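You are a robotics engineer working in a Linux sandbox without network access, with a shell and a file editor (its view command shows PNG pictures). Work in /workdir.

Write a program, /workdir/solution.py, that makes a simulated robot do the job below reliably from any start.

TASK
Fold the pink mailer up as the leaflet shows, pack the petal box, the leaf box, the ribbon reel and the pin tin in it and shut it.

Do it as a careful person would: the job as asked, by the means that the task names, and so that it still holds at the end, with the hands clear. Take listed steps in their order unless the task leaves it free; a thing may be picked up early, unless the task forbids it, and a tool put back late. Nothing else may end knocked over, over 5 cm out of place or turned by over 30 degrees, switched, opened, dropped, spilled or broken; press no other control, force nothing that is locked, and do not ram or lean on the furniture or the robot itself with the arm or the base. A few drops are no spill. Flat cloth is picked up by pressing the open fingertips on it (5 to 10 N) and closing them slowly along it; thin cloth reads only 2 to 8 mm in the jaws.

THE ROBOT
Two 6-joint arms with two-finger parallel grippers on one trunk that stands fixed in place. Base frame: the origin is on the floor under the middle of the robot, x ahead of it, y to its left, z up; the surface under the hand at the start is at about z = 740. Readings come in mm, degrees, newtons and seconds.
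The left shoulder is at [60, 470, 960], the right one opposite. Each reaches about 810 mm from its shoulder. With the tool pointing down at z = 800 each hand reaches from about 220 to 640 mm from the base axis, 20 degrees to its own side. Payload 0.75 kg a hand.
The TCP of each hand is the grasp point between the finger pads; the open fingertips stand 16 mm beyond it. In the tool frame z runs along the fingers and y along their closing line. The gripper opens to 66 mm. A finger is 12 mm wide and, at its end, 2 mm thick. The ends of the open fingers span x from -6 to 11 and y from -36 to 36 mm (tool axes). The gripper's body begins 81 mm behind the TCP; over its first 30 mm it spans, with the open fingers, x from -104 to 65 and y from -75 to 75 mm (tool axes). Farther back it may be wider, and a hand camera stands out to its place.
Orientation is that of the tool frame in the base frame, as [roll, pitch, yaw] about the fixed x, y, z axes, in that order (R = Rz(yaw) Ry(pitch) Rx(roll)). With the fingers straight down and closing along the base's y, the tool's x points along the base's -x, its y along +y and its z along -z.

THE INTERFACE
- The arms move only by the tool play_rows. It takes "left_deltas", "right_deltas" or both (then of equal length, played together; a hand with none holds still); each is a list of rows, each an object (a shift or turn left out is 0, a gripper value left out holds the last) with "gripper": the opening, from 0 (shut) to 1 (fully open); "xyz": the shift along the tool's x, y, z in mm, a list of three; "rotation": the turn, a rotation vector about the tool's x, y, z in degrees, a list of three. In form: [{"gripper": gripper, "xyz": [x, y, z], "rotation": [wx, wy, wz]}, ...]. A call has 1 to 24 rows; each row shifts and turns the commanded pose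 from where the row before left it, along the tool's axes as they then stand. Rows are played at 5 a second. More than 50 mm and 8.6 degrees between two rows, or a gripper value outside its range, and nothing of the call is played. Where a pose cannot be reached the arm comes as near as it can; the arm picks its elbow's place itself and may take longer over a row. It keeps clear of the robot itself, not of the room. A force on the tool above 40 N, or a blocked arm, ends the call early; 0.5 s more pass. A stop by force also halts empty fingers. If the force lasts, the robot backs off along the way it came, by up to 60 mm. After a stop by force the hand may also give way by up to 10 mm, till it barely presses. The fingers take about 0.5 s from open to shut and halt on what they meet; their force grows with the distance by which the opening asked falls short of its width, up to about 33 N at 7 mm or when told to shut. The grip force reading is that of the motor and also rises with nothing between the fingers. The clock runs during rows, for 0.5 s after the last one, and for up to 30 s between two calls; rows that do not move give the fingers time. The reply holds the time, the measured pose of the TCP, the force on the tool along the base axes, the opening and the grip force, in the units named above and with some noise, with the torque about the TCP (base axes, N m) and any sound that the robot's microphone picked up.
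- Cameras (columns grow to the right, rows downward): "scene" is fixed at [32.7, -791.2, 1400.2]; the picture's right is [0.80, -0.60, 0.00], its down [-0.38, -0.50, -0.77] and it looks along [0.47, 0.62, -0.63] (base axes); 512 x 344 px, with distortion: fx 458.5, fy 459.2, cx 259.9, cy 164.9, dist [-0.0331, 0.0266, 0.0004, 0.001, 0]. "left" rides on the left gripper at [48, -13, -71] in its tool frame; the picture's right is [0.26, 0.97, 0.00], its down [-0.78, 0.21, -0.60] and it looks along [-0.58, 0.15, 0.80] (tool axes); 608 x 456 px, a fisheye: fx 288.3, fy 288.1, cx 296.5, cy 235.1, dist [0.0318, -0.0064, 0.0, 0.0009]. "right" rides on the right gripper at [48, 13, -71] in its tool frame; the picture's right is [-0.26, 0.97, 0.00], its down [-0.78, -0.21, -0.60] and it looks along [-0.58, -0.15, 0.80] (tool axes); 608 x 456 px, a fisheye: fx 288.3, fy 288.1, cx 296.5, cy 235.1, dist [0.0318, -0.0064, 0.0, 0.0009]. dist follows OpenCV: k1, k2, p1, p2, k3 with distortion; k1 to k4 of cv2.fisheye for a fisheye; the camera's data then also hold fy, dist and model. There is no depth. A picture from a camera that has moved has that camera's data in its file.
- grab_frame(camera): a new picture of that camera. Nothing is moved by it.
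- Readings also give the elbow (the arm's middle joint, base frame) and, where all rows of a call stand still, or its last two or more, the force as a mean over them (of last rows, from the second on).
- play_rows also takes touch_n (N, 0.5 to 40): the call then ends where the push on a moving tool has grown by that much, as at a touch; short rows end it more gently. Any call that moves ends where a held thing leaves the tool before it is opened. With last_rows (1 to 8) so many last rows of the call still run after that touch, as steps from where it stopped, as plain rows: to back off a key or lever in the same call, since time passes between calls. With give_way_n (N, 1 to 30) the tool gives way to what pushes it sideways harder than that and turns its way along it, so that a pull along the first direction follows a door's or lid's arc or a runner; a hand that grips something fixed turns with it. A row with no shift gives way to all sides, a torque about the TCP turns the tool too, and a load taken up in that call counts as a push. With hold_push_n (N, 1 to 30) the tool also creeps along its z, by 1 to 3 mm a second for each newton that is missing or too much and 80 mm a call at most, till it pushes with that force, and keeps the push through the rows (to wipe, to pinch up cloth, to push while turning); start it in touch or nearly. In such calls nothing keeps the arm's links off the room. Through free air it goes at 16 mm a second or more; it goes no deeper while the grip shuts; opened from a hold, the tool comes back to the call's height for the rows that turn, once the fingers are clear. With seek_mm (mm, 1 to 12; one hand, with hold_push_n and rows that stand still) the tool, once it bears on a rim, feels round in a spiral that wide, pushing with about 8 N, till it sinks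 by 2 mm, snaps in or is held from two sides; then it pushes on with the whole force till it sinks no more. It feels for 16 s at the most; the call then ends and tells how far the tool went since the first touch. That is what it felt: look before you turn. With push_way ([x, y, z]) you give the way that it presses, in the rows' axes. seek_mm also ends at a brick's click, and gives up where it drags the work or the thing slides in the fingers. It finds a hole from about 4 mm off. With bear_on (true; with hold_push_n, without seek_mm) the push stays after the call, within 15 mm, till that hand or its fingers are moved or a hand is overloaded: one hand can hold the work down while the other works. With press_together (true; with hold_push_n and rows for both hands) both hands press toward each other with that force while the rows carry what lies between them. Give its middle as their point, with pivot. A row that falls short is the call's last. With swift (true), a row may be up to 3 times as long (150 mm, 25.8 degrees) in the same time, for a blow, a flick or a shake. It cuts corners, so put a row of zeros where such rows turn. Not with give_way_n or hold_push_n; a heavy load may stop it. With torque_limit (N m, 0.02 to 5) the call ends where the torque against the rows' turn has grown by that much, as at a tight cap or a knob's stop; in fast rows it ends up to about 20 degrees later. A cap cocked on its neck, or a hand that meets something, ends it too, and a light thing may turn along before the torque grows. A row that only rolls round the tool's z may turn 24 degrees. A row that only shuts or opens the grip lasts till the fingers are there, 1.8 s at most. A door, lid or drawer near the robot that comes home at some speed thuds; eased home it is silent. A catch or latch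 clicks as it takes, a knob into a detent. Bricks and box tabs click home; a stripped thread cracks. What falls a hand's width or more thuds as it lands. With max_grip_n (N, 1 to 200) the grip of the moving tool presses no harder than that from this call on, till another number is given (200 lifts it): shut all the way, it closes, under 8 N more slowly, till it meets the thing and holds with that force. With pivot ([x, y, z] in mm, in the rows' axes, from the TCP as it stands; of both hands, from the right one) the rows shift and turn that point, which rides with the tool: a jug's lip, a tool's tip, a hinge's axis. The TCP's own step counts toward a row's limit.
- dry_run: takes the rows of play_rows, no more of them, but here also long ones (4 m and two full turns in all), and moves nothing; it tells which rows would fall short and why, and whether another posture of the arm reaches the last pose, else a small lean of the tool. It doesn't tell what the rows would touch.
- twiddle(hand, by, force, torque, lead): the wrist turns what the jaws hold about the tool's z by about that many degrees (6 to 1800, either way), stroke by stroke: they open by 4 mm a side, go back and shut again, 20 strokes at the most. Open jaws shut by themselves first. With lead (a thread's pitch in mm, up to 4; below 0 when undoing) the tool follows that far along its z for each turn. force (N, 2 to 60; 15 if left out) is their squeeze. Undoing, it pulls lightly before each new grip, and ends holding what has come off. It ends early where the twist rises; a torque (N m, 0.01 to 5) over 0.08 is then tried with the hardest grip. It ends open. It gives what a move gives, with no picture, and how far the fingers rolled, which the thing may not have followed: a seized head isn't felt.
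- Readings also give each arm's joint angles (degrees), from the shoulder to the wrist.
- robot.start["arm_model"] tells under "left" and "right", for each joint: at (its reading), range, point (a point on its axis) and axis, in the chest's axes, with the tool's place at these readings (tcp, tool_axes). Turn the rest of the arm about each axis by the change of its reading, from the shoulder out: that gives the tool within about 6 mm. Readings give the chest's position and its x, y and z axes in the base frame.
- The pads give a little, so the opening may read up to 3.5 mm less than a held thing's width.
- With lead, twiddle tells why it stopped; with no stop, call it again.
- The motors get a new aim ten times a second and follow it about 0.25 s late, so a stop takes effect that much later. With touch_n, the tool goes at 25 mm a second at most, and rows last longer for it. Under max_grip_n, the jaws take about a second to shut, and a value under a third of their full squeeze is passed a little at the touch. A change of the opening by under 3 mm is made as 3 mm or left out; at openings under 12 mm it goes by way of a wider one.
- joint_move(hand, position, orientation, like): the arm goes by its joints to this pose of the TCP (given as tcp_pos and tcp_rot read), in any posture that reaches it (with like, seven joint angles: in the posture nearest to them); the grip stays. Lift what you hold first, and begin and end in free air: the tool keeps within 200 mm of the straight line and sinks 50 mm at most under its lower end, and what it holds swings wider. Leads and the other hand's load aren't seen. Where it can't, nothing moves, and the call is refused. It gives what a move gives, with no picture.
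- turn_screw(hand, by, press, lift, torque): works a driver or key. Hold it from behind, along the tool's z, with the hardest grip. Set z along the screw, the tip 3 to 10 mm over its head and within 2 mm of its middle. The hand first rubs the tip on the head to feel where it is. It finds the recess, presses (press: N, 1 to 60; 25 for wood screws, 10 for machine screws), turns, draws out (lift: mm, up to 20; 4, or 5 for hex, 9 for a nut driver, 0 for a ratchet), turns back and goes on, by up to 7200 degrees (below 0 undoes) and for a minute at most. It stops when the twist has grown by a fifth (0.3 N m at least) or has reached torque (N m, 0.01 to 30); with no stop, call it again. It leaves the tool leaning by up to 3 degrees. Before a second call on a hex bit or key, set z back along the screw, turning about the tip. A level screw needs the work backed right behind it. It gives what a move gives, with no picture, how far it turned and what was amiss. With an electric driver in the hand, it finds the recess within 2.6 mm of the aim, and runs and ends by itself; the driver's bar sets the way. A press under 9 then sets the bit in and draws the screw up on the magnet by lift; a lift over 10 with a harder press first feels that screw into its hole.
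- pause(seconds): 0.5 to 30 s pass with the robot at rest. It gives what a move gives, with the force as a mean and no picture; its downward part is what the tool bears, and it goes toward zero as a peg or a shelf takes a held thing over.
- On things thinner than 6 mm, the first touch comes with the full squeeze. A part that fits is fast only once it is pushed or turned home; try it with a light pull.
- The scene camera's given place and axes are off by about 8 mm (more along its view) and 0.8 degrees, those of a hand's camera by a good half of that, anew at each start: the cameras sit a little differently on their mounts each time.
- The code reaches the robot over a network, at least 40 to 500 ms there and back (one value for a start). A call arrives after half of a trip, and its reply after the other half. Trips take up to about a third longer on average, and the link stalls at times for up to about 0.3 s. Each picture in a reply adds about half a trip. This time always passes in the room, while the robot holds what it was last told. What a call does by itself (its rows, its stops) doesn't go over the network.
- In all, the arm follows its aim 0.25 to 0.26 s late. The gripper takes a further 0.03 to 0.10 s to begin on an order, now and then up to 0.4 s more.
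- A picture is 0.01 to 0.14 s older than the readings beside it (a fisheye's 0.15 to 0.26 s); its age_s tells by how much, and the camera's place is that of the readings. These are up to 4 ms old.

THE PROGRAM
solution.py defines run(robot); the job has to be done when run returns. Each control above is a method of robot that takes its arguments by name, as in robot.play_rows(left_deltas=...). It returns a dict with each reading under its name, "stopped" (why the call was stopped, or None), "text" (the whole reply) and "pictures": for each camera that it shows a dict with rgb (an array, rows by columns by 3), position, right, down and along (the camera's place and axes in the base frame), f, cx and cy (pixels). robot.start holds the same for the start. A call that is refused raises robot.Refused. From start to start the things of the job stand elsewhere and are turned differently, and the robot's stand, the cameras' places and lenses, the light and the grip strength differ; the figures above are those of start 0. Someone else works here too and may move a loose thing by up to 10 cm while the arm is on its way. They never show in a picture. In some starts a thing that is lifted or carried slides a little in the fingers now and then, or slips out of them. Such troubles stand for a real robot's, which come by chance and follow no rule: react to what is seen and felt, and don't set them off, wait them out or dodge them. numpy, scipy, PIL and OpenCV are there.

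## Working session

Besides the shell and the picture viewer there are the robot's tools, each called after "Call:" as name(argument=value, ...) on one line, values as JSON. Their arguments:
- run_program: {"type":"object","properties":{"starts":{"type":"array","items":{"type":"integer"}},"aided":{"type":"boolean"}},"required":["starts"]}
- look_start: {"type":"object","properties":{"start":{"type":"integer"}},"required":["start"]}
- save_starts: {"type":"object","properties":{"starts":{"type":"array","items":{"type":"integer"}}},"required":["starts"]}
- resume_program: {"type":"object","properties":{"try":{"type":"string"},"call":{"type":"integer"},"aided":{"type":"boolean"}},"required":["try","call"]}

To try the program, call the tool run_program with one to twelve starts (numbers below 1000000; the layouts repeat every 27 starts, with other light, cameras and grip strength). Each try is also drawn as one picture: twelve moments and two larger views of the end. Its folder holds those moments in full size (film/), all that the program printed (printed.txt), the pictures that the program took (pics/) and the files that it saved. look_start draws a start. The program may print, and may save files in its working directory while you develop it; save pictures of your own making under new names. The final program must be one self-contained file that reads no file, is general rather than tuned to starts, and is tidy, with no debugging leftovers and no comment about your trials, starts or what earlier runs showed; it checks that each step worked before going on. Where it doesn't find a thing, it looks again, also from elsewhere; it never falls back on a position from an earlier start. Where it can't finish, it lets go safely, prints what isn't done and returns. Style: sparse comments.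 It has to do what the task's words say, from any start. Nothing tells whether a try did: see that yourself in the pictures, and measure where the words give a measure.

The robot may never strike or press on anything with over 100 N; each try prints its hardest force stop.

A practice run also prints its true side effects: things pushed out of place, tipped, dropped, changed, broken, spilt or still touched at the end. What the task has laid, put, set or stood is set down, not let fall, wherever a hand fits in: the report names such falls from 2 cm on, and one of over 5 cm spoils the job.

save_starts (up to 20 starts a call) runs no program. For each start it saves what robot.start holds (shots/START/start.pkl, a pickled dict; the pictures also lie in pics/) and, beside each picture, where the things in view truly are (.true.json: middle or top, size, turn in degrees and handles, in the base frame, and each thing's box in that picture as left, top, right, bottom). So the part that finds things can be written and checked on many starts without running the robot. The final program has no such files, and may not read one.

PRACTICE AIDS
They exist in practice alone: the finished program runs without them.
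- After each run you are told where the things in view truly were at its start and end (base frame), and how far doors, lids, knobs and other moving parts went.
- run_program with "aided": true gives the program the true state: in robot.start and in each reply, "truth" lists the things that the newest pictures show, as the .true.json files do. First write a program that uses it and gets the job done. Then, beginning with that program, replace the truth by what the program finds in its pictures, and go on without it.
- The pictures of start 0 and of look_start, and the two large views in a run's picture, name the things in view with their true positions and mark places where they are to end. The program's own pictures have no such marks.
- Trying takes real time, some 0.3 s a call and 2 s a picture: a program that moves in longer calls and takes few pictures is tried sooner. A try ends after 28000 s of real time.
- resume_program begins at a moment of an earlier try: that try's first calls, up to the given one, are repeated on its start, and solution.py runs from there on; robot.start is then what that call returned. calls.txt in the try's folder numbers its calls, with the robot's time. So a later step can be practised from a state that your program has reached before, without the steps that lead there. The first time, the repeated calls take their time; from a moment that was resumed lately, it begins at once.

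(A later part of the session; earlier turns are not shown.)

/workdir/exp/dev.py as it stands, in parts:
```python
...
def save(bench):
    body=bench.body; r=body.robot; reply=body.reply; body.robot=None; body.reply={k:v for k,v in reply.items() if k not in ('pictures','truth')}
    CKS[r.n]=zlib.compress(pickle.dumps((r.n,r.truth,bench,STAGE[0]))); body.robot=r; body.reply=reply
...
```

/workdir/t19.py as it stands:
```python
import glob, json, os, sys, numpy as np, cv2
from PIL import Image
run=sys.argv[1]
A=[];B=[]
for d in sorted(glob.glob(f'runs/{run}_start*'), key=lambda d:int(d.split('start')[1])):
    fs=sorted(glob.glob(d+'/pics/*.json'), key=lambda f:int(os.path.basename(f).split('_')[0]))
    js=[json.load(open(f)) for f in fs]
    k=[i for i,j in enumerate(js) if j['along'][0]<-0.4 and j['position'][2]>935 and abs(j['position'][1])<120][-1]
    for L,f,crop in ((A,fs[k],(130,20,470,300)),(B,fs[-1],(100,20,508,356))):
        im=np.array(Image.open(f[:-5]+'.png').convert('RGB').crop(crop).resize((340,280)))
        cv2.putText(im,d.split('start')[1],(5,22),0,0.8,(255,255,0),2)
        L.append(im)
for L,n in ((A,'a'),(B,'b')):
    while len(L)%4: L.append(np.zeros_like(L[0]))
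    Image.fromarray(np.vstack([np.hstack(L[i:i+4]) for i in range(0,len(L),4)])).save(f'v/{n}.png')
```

View /workdir/v/a.png

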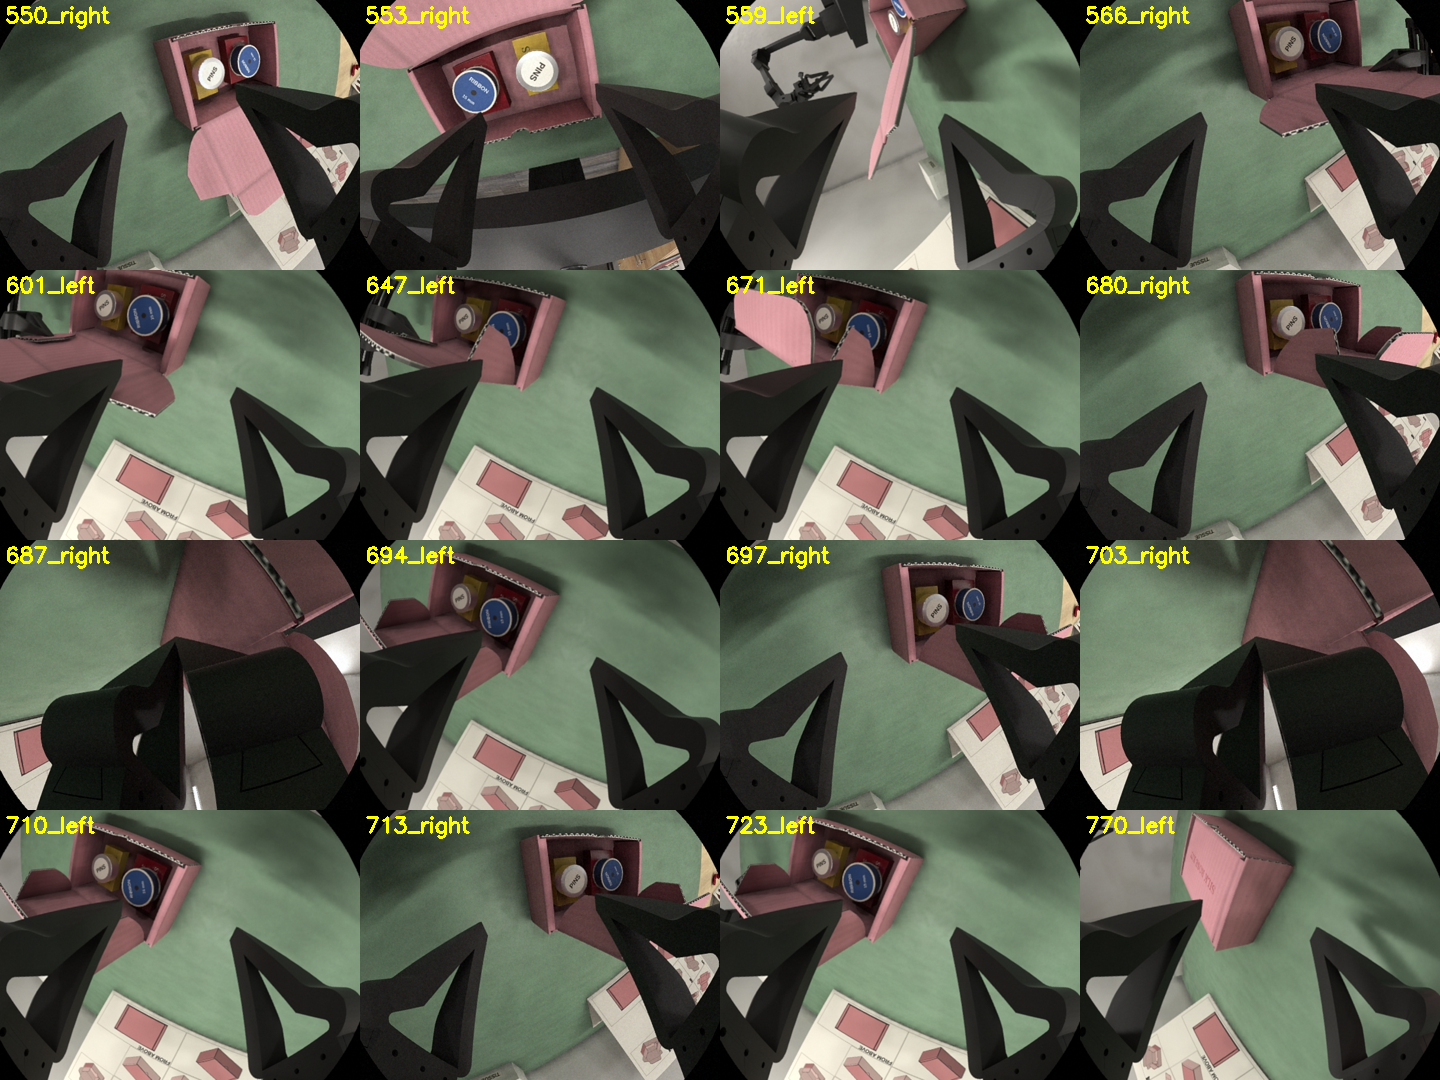

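Call:
run_program(starts=[70,72,73,75,76], aided=false)

```text
start 70: the program ran to its end; ended at 1339 s after 747 calls; force stops 0; side effects: none; picture: runs/077_start70/film.png
truly, at the start (base frame, mm): pink mailer middle [370.0, 59.0, 741.0], turned -99.0 degrees; petal box middle [288.0, 269.0, 749.0], turned -83.0 degrees; pink mailer inside top [374.0, 58.0, 743.0], turned -99.0 degrees; leaf box middle [409.0, -308.0, 748.0], turned 154.0 degrees; ribbon reel middle [537.0, 215.0, 749.0], turned -133.0 degrees; pin tin middle [531.0, -200.0, 748.0], turned -86.0 degrees; pink mailer left outer wall middle [388.0, 172.0, 741.0], turned to -0.0 degrees (shut 90.0, open 0.0); pink mailer left wall top middle [392.0, 202.0, 741.0], turned to 0.0 degrees (shut 90.0, open 0.0); pink mailer left inner wall middle [396.0, 231.0, 741.0], turned to 0.0 degrees (shut 90.0, open 0.0); pink mailer left front ear middle [308.0, 178.0, 741.0], turned to -0.0 degrees (shut 90.0, open 0.0); pink mailer right inner wall middle [345.0, -114.0, 741.0], turned to 0.0 degrees (shut 90.0, open 0.0); pink mailer left back ear middle [465.0, 154.0, 741.0], turned to 0.0 degrees (shut 90.0, open 0.0); pink mailer right wall top middle [349.0, -85.0, 741.0], turned to 0.0 degrees (shut 90.0, open 0.0); pink mailer right outer wall middle [353.0, -55.0, 741.0], turned to -0.0 degrees (shut 90.0, open 0.0); pink mailer front wall middle [291.0, 71.0, 741.0], turned to 0.0 degrees (shut 90.0, open 0.0); pink mailer right front ear middle [276.0, -37.0, 741.0], turned to -0.0 degrees (shut 90.0, open 0.0)
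truly, at the end (base frame, mm): pink mailer inside top [355.0, 3.0, 743.0], turned -102.0 degrees; pink mailer left wall top middle [368.0, 88.0, 795.0], turned to 83.1 degrees (shut 90.0, open 0.0); pink mailer right wall top middle [334.0, -79.0, 795.0], turned to 82.7 degrees (shut 90.0, open 0.0); pink mailer left outer wall middle [369.0, 91.0, 768.0], turned to 89.5 degrees (shut 90.0, open 0.0); pink mailer right outer wall middle [333.0, -82.0, 768.0], turned to 89.5 degrees (shut 90.0, open 0.0); pink mailer left inner wall middle [368.0, 84.0, 769.0], turned to 96.1 degrees (shut 90.0, open 0.0); pink mailer right inner wall middle [335.0, -76.0, 769.0], turned to 96.4 degrees (shut 90.0, open 0.0); pink mailer right lid wing middle [337.0, -67.0, 773.0], turned to 103.3 degrees (shut 90.0, open 0.0); pink mailer front wall middle [297.0, 15.0, 768.0], turned to 89.2 degrees (shut 90.0, open 0.0); pink mailer lid middle [352.0, 4.0, 792.0], turned to 91.5 degrees (shut 90.0, open 0.0); pink mailer tuck flap middle [300.0, 15.0, 767.0], turned to 88.0 degrees (shut 90.0, open 0.0); pink mailer back wall middle [404.0, -7.0, 768.0], turned to 91.0 degrees (shut 90.0, open 0.0)
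truly, parts that move: pink mailer left outer wall turns from 90 (shut) to 0 (open) degrees: -0 at the start, -0 to 90.9 on the way, 89.5 at the end; pink mailer left wall top turns from 90 (shut) to 0 (open) degrees: 0 at the start, 0 to 99 on the way, 83.1 at the end; pink mailer left inner wall turns from 90 (shut) to 0 (open) degrees: 0 at the start, 0 to 100 on the way, 96.1 at the end; pink mailer left front ear turns from 90 (shut) to 0 (open) degrees: -0 at the start, -56.1 to 172 on the way, 89.6 at the end; pink mailer right inner wall turns from 90 (shut) to 0 (open) degrees: 0 at the start, 0 to 110 on the way, 96.4 at the end; pink mailer left back ear turns from 90 (shut) to 0 (open) degrees: 0 at the start, -59.9 to 172 on the way, 89.7 at the end; pink mailer right wall top turns from 90 (shut) to 0 (open) degrees: 0 at the start, 0 to 97.8 on the way, 82.7 at the end; pink mailer right outer wall turns from 90 (shut) to 0 (open) degrees: -0 at the start, -0 to 90.8 on the way, 89.5 at the end

start 72: the program ran to its end; ended at 1411 s after 639 calls; force stops 0; side effects: none; picture: runs/077_start72/film.png
truly, at the start (base frame, mm): pink mailer middle [309.0, 120.0, 741.0], turned -111.0 degrees; petal box middle [520.0, 336.0, 749.0], turned 49.0 degrees; pink mailer inside top [313.0, 118.0, 743.0], turned -111.0 degrees; leaf box middle [422.0, -187.0, 748.0], turned -173.0 degrees; ribbon reel middle [369.0, 436.0, 749.0], turned -127.0 degrees; pin tin middle [512.0, -81.0, 748.0], turned 33.0 degrees; pink mailer left inner wall middle [372.0, 282.0, 741.0], turned to 0.0 degrees (shut 90.0, open 0.0); pink mailer left wall top middle [362.0, 255.0, 741.0], turned to 0.0 degrees (shut 90.0, open 0.0); pink mailer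 left back ear middle [423.0, 192.0, 741.0], turned to 0.0 degrees (shut 90.0, open 0.0); pink mailer left outer wall middle [351.0, 227.0, 741.0], turned to -0.0 degrees (shut 90.0, open 0.0); pink mailer right wall top middle [257.0, -15.0, 741.0], turned to 0.0 degrees (shut 90.0, open 0.0); pink mailer right inner wall middle [246.0, -43.0, 741.0], turned to 0.0 degrees (shut 90.0, open 0.0); pink mailer right outer wall middle [268.0, 13.0, 741.0], turned to -0.0 degrees (shut 90.0, open 0.0); pink mailer right back ear middle [344.0, -10.0, 741.0], turned to 0.0 degrees (shut 90.0, open 0.0); pink mailer left lid wing middle [495.0, 151.0, 741.0], turned to 0.0 degrees (shut 90.0, open 0.0); pink mailer left front ear middle [274.0, 250.0, 741.0], turned to -0.0 degrees (shut 90.0, open 0.0)
truly, at the end (base frame, mm): pink mailer inside top [353.0, -3.0, 743.0], turned -104.0 degrees; pink mailer right wall top middle [328.0, -85.0, 795.0], turned to 83.7 degrees (shut 90.0, open 0.0); pink mailer left wall top middle [370.0, 80.0, 795.0], turned to 83.8 degrees (shut 90.0, open 0.0); pink mailer right outer wall middle [327.0, -88.0, 768.0], turned to 89.5 degrees (shut 90.0, open 0.0); pink mailer left outer wall middle [371.0, 84.0, 768.0], turned to 89.5 degrees (shut 90.0, open 0.0); pink mailer right inner wall middle [329.0, -81.0, 769.0], turned to 95.5 degrees (shut 90.0, open 0.0); pink mailer left inner wall middle [369.0, 77.0, 769.0], turned to 95.4 degrees (shut 90.0, open 0.0); pink mailer right lid wing middle [331.0, -73.0, 773.0], turned to 103.3 degrees (shut 90.0, open 0.0); pink mailer front wall middle [296.0, 11.0, 768.0], turned to 89.1 degrees (shut 90.0, open 0.0); pink mailer tuck flap middle [299.0, 11.0, 767.0], turned to 88.0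 degrees (shut 90.0, open 0.0); pink mailer lid middle [349.0, -2.0, 792.0], turned to 91.5 degrees (shut 90.0, open 0.0); pink mailer back wall middle [401.0, -15.0, 768.0], turned to 91.0 degrees (shut 90.0, open 0.0)
truly, parts that move: pink mailer left inner wall turns from 90 (shut) to 0 (open) degrees: 0 at the start, 0 to 107.4 on the way, 95.4 at the end; pink mailer left wall top turns from 90 (shut) to 0 (open) degrees: 0 at the start, 0 to 99 on the way, 83.8 at the end; pink mailer left back ear turns from 90 (shut) to 0 (open) degrees: 0 at the start, -57.3 to 172 on the way, 89.5 at the end; pink mailer left outer wall turns from 90 (shut) to 0 (open) degrees: -0 at the start, -0 to 90.9 on the way, 89.5 at the end; pink mailer right wall top turns from 90 (shut) to 0 (open) degrees: 0 at the start, 0 to 96.7 on the way, 83.7 at the end; pink mailer right inner wall turns from 90 (shut) to 0 (open) degrees: 0 at the start, 0 to 105.7 on the way, 95.5 at the end; pink mailer right outer wall turns from 90 (shut) to 0 (open) degrees: -0 at the start, -0 to 90.9 on the way, 89.5 at the end; pink mailer right back ear turns from 90 (shut) to 0 (open) degrees: 0 at the start, -31.3 to 172 on the way, 89.5 at the end

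start 73: the program ran to its end; ended at 1274 s after 666 calls; force stops 0; side effects: none; picture: runs/077_start73/film.png
truly, at the start (base frame, mm): pink mailer middle [363.0, -73.0, 741.0], turned -99.0 degrees; petal box middle [522.0, 129.0, 749.0], turned -27.0 degrees; pink mailer inside top [367.0, -73.0, 743.0], turned -99.0 degrees; leaf box middle [300.0, -395.0, 748.0], turned 107.0 degrees; ribbon reel middle [355.0, 196.0, 749.0], turned -174.0 degrees; pin tin middle [520.0, -291.0, 748.0], turned -179.0 degrees; pink mailer right inner wall middle [337.0, -245.0, 741.0], turned to 0.0 degrees (shut 90.0, open 0.0); pink mailer right back ear middle [426.0, -192.0, 741.0], turned to 0.0 degrees (shut 90.0, open 0.0); pink mailer right wall top middle [342.0, -216.0, 741.0], turned to 0.0 degrees (shut 90.0, open 0.0); pink mailer right lid wing middle [509.0, -192.0, 741.0], turned to 0.0 degrees (shut 90.0, open 0.0); pink mailer left wall top middle [385.0, 70.0, 741.0], turned to 0.0 degrees (shut 90.0, open 0.0); pink mailer left outer wall middle [381.0, 41.0, 741.0], turned to -0.0 degrees (shut 90.0, open 0.0); pink mailer left front ear middle [301.0, 47.0, 741.0], turned to -0.0 degrees (shut 90.0, open 0.0); pink mailer right outer wall middle [346.0, -187.0, 741.0], turned to -0.0 degrees (shut 90.0, open 0.0); pink mailer left inner wall middle [389.0, 99.0, 741.0], turned to 0.0 degrees (shut 90.0, open 0.0); pink mailer left back ear middle [458.0, 23.0, 741.0], turned to 0.0 degrees (shut 90.0, open 0.0)
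truly, at the end (base frame, mm): pink mailer inside top [347.0, 7.0, 743.0], turned -102.0 degrees; pink mailer left wall top middle [361.0, 91.0, 795.0], turned to 83.4 degrees (shut 90.0, open 0.0); pink mailer right wall top middle [325.0, -76.0, 795.0], turned to 81.6 degrees (shut 90.0, open 0.0); pink mailer left outer wall middle [362.0, 94.0, 768.0], turned to 89.5 degrees (shut 90.0, open 0.0); pink mailer right outer wall middle [324.0, -79.0, 768.0], turned to 89.5 degrees (shut 90.0, open 0.0); pink mailer left inner wall middle [360.0, 87.0, 769.0], turned to 95.8 degrees (shut 90.0, open 0.0); pink mailer right inner wall middle [325.0, -72.0, 769.0], turned to 97.6 degrees (shut 90.0, open 0.0); pink mailer right lid wing middle [328.0, -63.0, 773.0], turned to 103.3 degrees (shut 90.0, open 0.0); pink mailer front wall middle [289.0, 20.0, 768.0], turned to 89.2 degrees (shut 90.0, open 0.0); pink mailer lid middle [344.0, 8.0, 792.0], turned to 91.5 degrees (shut 90.0, open 0.0); pink mailer tuck flap middle [292.0, 19.0, 767.0], turned to 88.0 degrees (shut 90.0, open 0.0); pink mailer back wall middle [396.0, -4.0, 768.0], turned to 91.0 degrees (shut 90.0, open 0.0)
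truly, parts that move: pink mailer right inner wall turns from 90 (shut) to 0 (open) degrees: 0 at the start, 0 to 108.7 on the way, 97.6 at the end; pink mailer right back ear turns from 90 (shut) to 0 (open) degrees: 0 at the start, -21 to 172 on the way, 89.5 at the end; pink mailer right wall top turns from 90 (shut) to 0 (open) degrees: 0 at the start, 0 to 96.4 on the way, 81.6 at the end; pink mailer right lid wing turns from 90 (shut) to 0 (open) degrees: 0 at the start, -0.5 to 172 on the way, 103.3 at the end; pink mailer left wall top turns from 90 (shut) to 0 (open) degrees: 0 at the start, 0 to 99 on the way, 83.4 at the end; pink mailer left outer wall turns from 90 (shut) to 0 (open) degrees: -0 at the start, -0 to 90.9 on the way, 89.5 at the end; pink mailer left front ear turns from 90 (shut) to 0 (open) degrees: -0 at the start, -42.8 to 172 on the way, 89.5 at the end; pink mailer right outer wall turns from 90 (shut) to 0 (open) degrees: -0 at the start, -0 to 90.9 on the way, 89.5 at the end

start 75: the program ran to its end; ended at 1208 s after 645 calls; force stops 0; side effects: none; picture: runs/077_start75/film.png
truly, at the start (base frame, mm): pink mailer middle [318.0, -50.0, 741.0], turned -77.0 degrees; petal box middle [569.0, 237.0, 749.0], turned 81.0 degrees; pink mailer inside top [322.0, -49.0, 743.0], turned -77.0 degrees; leaf box middle [532.0, -206.0, 748.0], turned 130.0 degrees; ribbon reel middle [404.0, 220.0, 749.0], turned 147.0 degrees; pin tin middle [341.0, -343.0, 748.0], turned -178.0 degrees; pink mailer left back ear middle [370.0, 74.0, 741.0], turned to 0.0 degrees (shut 90.0, open 0.0); pink mailer left lid wing middle [453.0, 81.0, 741.0], turned to 0.0 degrees (shut 90.0, open 0.0); pink mailer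 left inner wall middle [278.0, 119.0, 741.0], turned to 0.0 degrees (shut 90.0, open 0.0); pink mailer left wall top middle [285.0, 91.0, 741.0], turned to 0.0 degrees (shut 90.0, open 0.0); pink mailer left outer wall middle [291.0, 62.0, 741.0], turned to -0.0 degrees (shut 90.0, open 0.0); pink mailer back wall middle [397.0, -32.0, 741.0], turned to -0.0 degrees (shut 90.0, open 0.0); pink mailer lid middle [474.0, -13.0, 741.0], turned to -0.0 degrees (shut 90.0, open 0.0); pink mailer left front ear middle [215.0, 37.0, 741.0], turned to -0.0 degrees (shut 90.0, open 0.0); pink mailer right inner wall middle [358.0, -220.0, 741.0], turned to 0.0 degrees (shut 90.0, open 0.0); pink mailer right wall top middle [351.0, -191.0, 741.0], turned to 0.0 degrees (shut 90.0, open 0.0)
truly, at the end (base frame, mm): pink mailer inside top [356.0, 8.0, 743.0], turned -100.0 degrees; pink mailer left wall top middle [367.0, 93.0, 795.0], turned to 82.7 degrees (shut 90.0, open 0.0); pink mailer right wall top middle [337.0, -75.0, 795.0], turned to 81.9 degrees (shut 90.0, open 0.0); pink mailer left outer wall middle [367.0, 96.0, 768.0], turned to 89.5 degrees (shut 90.0, open 0.0); pink mailer left inner wall middle [366.0, 89.0, 769.0], turned to 96.4 degrees (shut 90.0, open 0.0); pink mailer right outer wall middle [337.0, -79.0, 768.0], turned to 89.5 degrees (shut 90.0, open 0.0); pink mailer right inner wall middle [338.0, -72.0, 769.0], turned to 97.3 degrees (shut 90.0, open 0.0); pink mailer right lid wing middle [340.0, -63.0, 773.0], turned to 103.3 degrees (shut 90.0, open 0.0); pink mailer lid middle [353.0, 8.0, 792.0], turned to 91.5 degrees (shut 90.0, open 0.0); pink mailer front wall middle [298.0, 18.0, 768.0], turned to 89.2 degrees (shut 90.0, open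 0.0); pink mailer tuck flap middle [301.0, 17.0, 767.0], turned to 88.0 degrees (shut 90.0, open 0.0); pink mailer back wall middle [405.0, -1.0, 768.0], turned to 91.0 degrees (shut 90.0, open 0.0)
truly, parts that move: pink mailer left back ear turns from 90 (shut) to 0 (open) degrees: 0 at the start, -21.1 to 172 on the way, 89.5 at the end; pink mailer left lid wing turns from 90 (shut) to 0 (open) degrees: 0 at the start, -0.4 to 172 on the way, 102.3 at the end; pink mailer left inner wall turns from 90 (shut) to 0 (open) degrees: 0 at the start, 0 to 110.8 on the way, 96.4 at the end; pink mailer left wall top turns from 90 (shut) to 0 (open) degrees: 0 at the start, 0 to 92.3 on the way, 82.7 at the end; pink mailer left outer wall turns from 90 (shut) to 0 (open) degrees: -0 at the start, -0 to 90.9 on the way, 89.5 at the end; pink mailer back wall turns from 90 (shut) to 0 (open) degrees: -0 at the start, -0 to 151 on the way, 91 at the end; pink mailer lid turns from 90 (shut) to 0 (open) degrees: -0 at the start, -99.1 to 91.5 on the way, 91.5 at the end; pink mailer left front ear turns from 90 (shut) to 0 (open) degrees: -0 at the start, -28 to 172 on the way, 89.5 at the end

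start 76: the program ran to its end; ended at 1556 s after 666 calls; force stops 0; side effects: none; picture: runs/077_start76/film.png
truly, at the start (base frame, mm): pink mailer middle [280.0, -1.0, 741.0], turned -89.0 degrees; petal box middle [430.0, 217.0, 749.0], turned -42.0 degrees; pink mailer inside top [284.0, -1.0, 743.0], turned -89.0 degrees; leaf box middle [433.0, -229.0, 748.0], turned 59.0 degrees; ribbon reel middle [445.0, 336.0, 749.0], turned 74.0 degrees; pin tin middle [529.0, -285.0, 748.0], turned 10.0 degrees; pink mailer right back ear middle [361.0, -109.0, 741.0], turned to 0.0 degrees (shut 90.0, open 0.0); pink mailer right outer wall middle [281.0, -116.0, 741.0], turned to -0.0 degrees (shut 90.0, open 0.0); pink mailer right wall top middle [282.0, -146.0, 741.0], turned to 0.0 degrees (shut 90.0, open 0.0); pink mailer right inner wall middle [282.0, -175.0, 741.0], turned to 0.0 degrees (shut 90.0, open 0.0); pink mailer right lid wing middle [443.0, -96.0, 741.0], turned to 0.0 degrees (shut 90.0, open 0.0); pink mailer right front ear middle [202.0, -110.0, 741.0], turned to -0.0 degrees (shut 90.0, open 0.0); pink mailer back wall middle [361.0, 0.0, 741.0], turned to -0.0 degrees (shut 90.0, open 0.0); pink mailer left inner wall middle [279.0, 173.0, 741.0], turned to 0.0 degrees (shut 90.0, open 0.0); pink mailer left wall top middle [279.0, 144.0, 741.0], turned to 0.0 degrees (shut 90.0, open 0.0); pink mailer left outer wall middle [279.0, 114.0, 741.0], turned to -0.0 degrees (shut 90.0, open 0.0)
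truly, at the end (base frame, mm): pink mailer inside top [348.0, 0.0, 743.0], turned -101.0 degrees; pink mailer right wall top middle [328.0, -83.0, 795.0], turned to 82.7 degrees (shut 90.0, open 0.0); pink mailer left wall top middle [360.0, 85.0, 795.0], turned to 82.0 degrees (shut 90.0, open 0.0); pink mailer right outer wall middle [327.0, -86.0, 768.0], turned to 89.5 degrees (shut 90.0, open 0.0); pink mailer left outer wall middle [361.0, 88.0, 768.0], turned to 89.5 degrees (shut 90.0, open 0.0); pink mailer right inner wall middle [329.0, -79.0, 769.0], turned to 96.5 degrees (shut 90.0, open 0.0); pink mailer left inner wall middle [360.0, 81.0, 769.0], turned to 97.1 degrees (shut 90.0, open 0.0); pink mailer right lid wing middle [331.0, -70.0, 773.0], turned to 103.2 degrees (shut 90.0, open 0.0); pink mailer lid middle [345.0, 1.0, 792.0], turned to 91.5 degrees (shut 90.0, open 0.0); pink mailer front wall middle [290.0, 11.0, 768.0], turned to 89.2 degrees (shut 90.0, open 0.0); pink mailer tuck flap middle [293.0, 11.0, 767.0], turned to 88.0 degrees (shut 90.0, open 0.0); pink mailer back wall middle [397.0, -9.0, 768.0], turned to 91.0 degrees (shut 90.0, open 0.0)
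truly, parts that move: pink mailer right back ear turns from 90 (shut) to 0 (open) degrees: 0 at the start, -58.4 to 172 on the way, 89.5 at the end; pink mailer right outer wall turns from 90 (shut) to 0 (open) degrees: -0 at the start, -0 to 90.9 on the way, 89.5 at the end; pink mailer right wall top turns from 90 (shut) to 0 (open) degrees: 0 at the start, 0 to 99 on the way, 82.7 at the end; pink mailer right inner wall turns from 90 (shut) to 0 (open) degrees: 0 at the start, 0 to 100.7 on the way, 96.5 at the end; pink mailer right lid wing turns from 90 (shut) to 0 (open) degrees: 0 at the start, 0 to 172 on the way, 103.2 at the end; pink mailer right front ear turns from 90 (shut) to 0 (open) degrees: -0 at the start, -56.1 to 172 on the way, 89.5 at the end; pink mailer back wall turns from 90 (shut) to 0 (open) degrees: -0 at the start, -0 to 155.8 on the way, 91 at the end; pink mailer left inner wall turns from 90 (shut) to 0 (open) degrees: 0 at the start, 0 to 104.5 on the way, 97.1 at the end
```

```bash
cd /workdir && python3 t19.py 077 && python3 - <<'E'
import numpy as np
from PIL import Image
a,b=[np.array(Image.open(f'/workdir/v/{n}.png')) for n in 'ab']
row=lambda m: np.hstack([m[:280],m[280:,:340]])
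Image.fromarray(np.vstack([row(a),row(b)])).save('/workdir/v/c.png')
E
cat runs/077_start*/printed.txt; for d in runs/07[567]_start*; do cmp solution.py $d/solution.py; done; grep -nE "open\(|import os|pickle|truth|imwrite|np\.save|np\.load" solution.py; grep -n "print(" solution.py; grep -hiE "left the tool|thud|stopped" runs/07[567]_start*/calls.txt | head
```

```text
1052:def footprint(mailer):
1066:        self.open = cv2.morphologyEx(bare | footprint(mailer), cv2.MORPH_CLOSE, disc(5), borderValue=0)
1332:            print(f'While trying to {what}: {failure}.')
1643:    mask = np.any([footprint(Mailer(*place)) for place in slide(bench.mailer.place, station)], 0)
2069:    print(f'The {arm.hand} wall stands, but its tabs were not heard to click.')
2419:            print(f'Not done: {failure}.')
```

View /workdir/v/c.png

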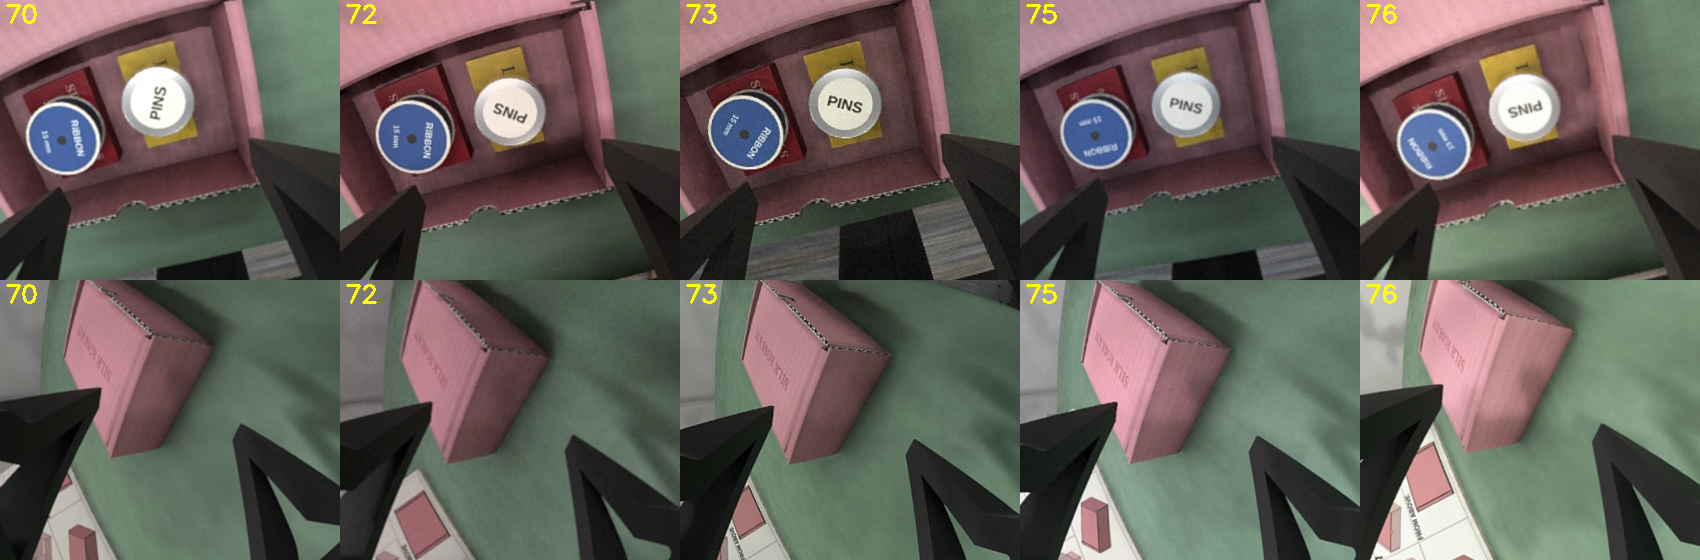

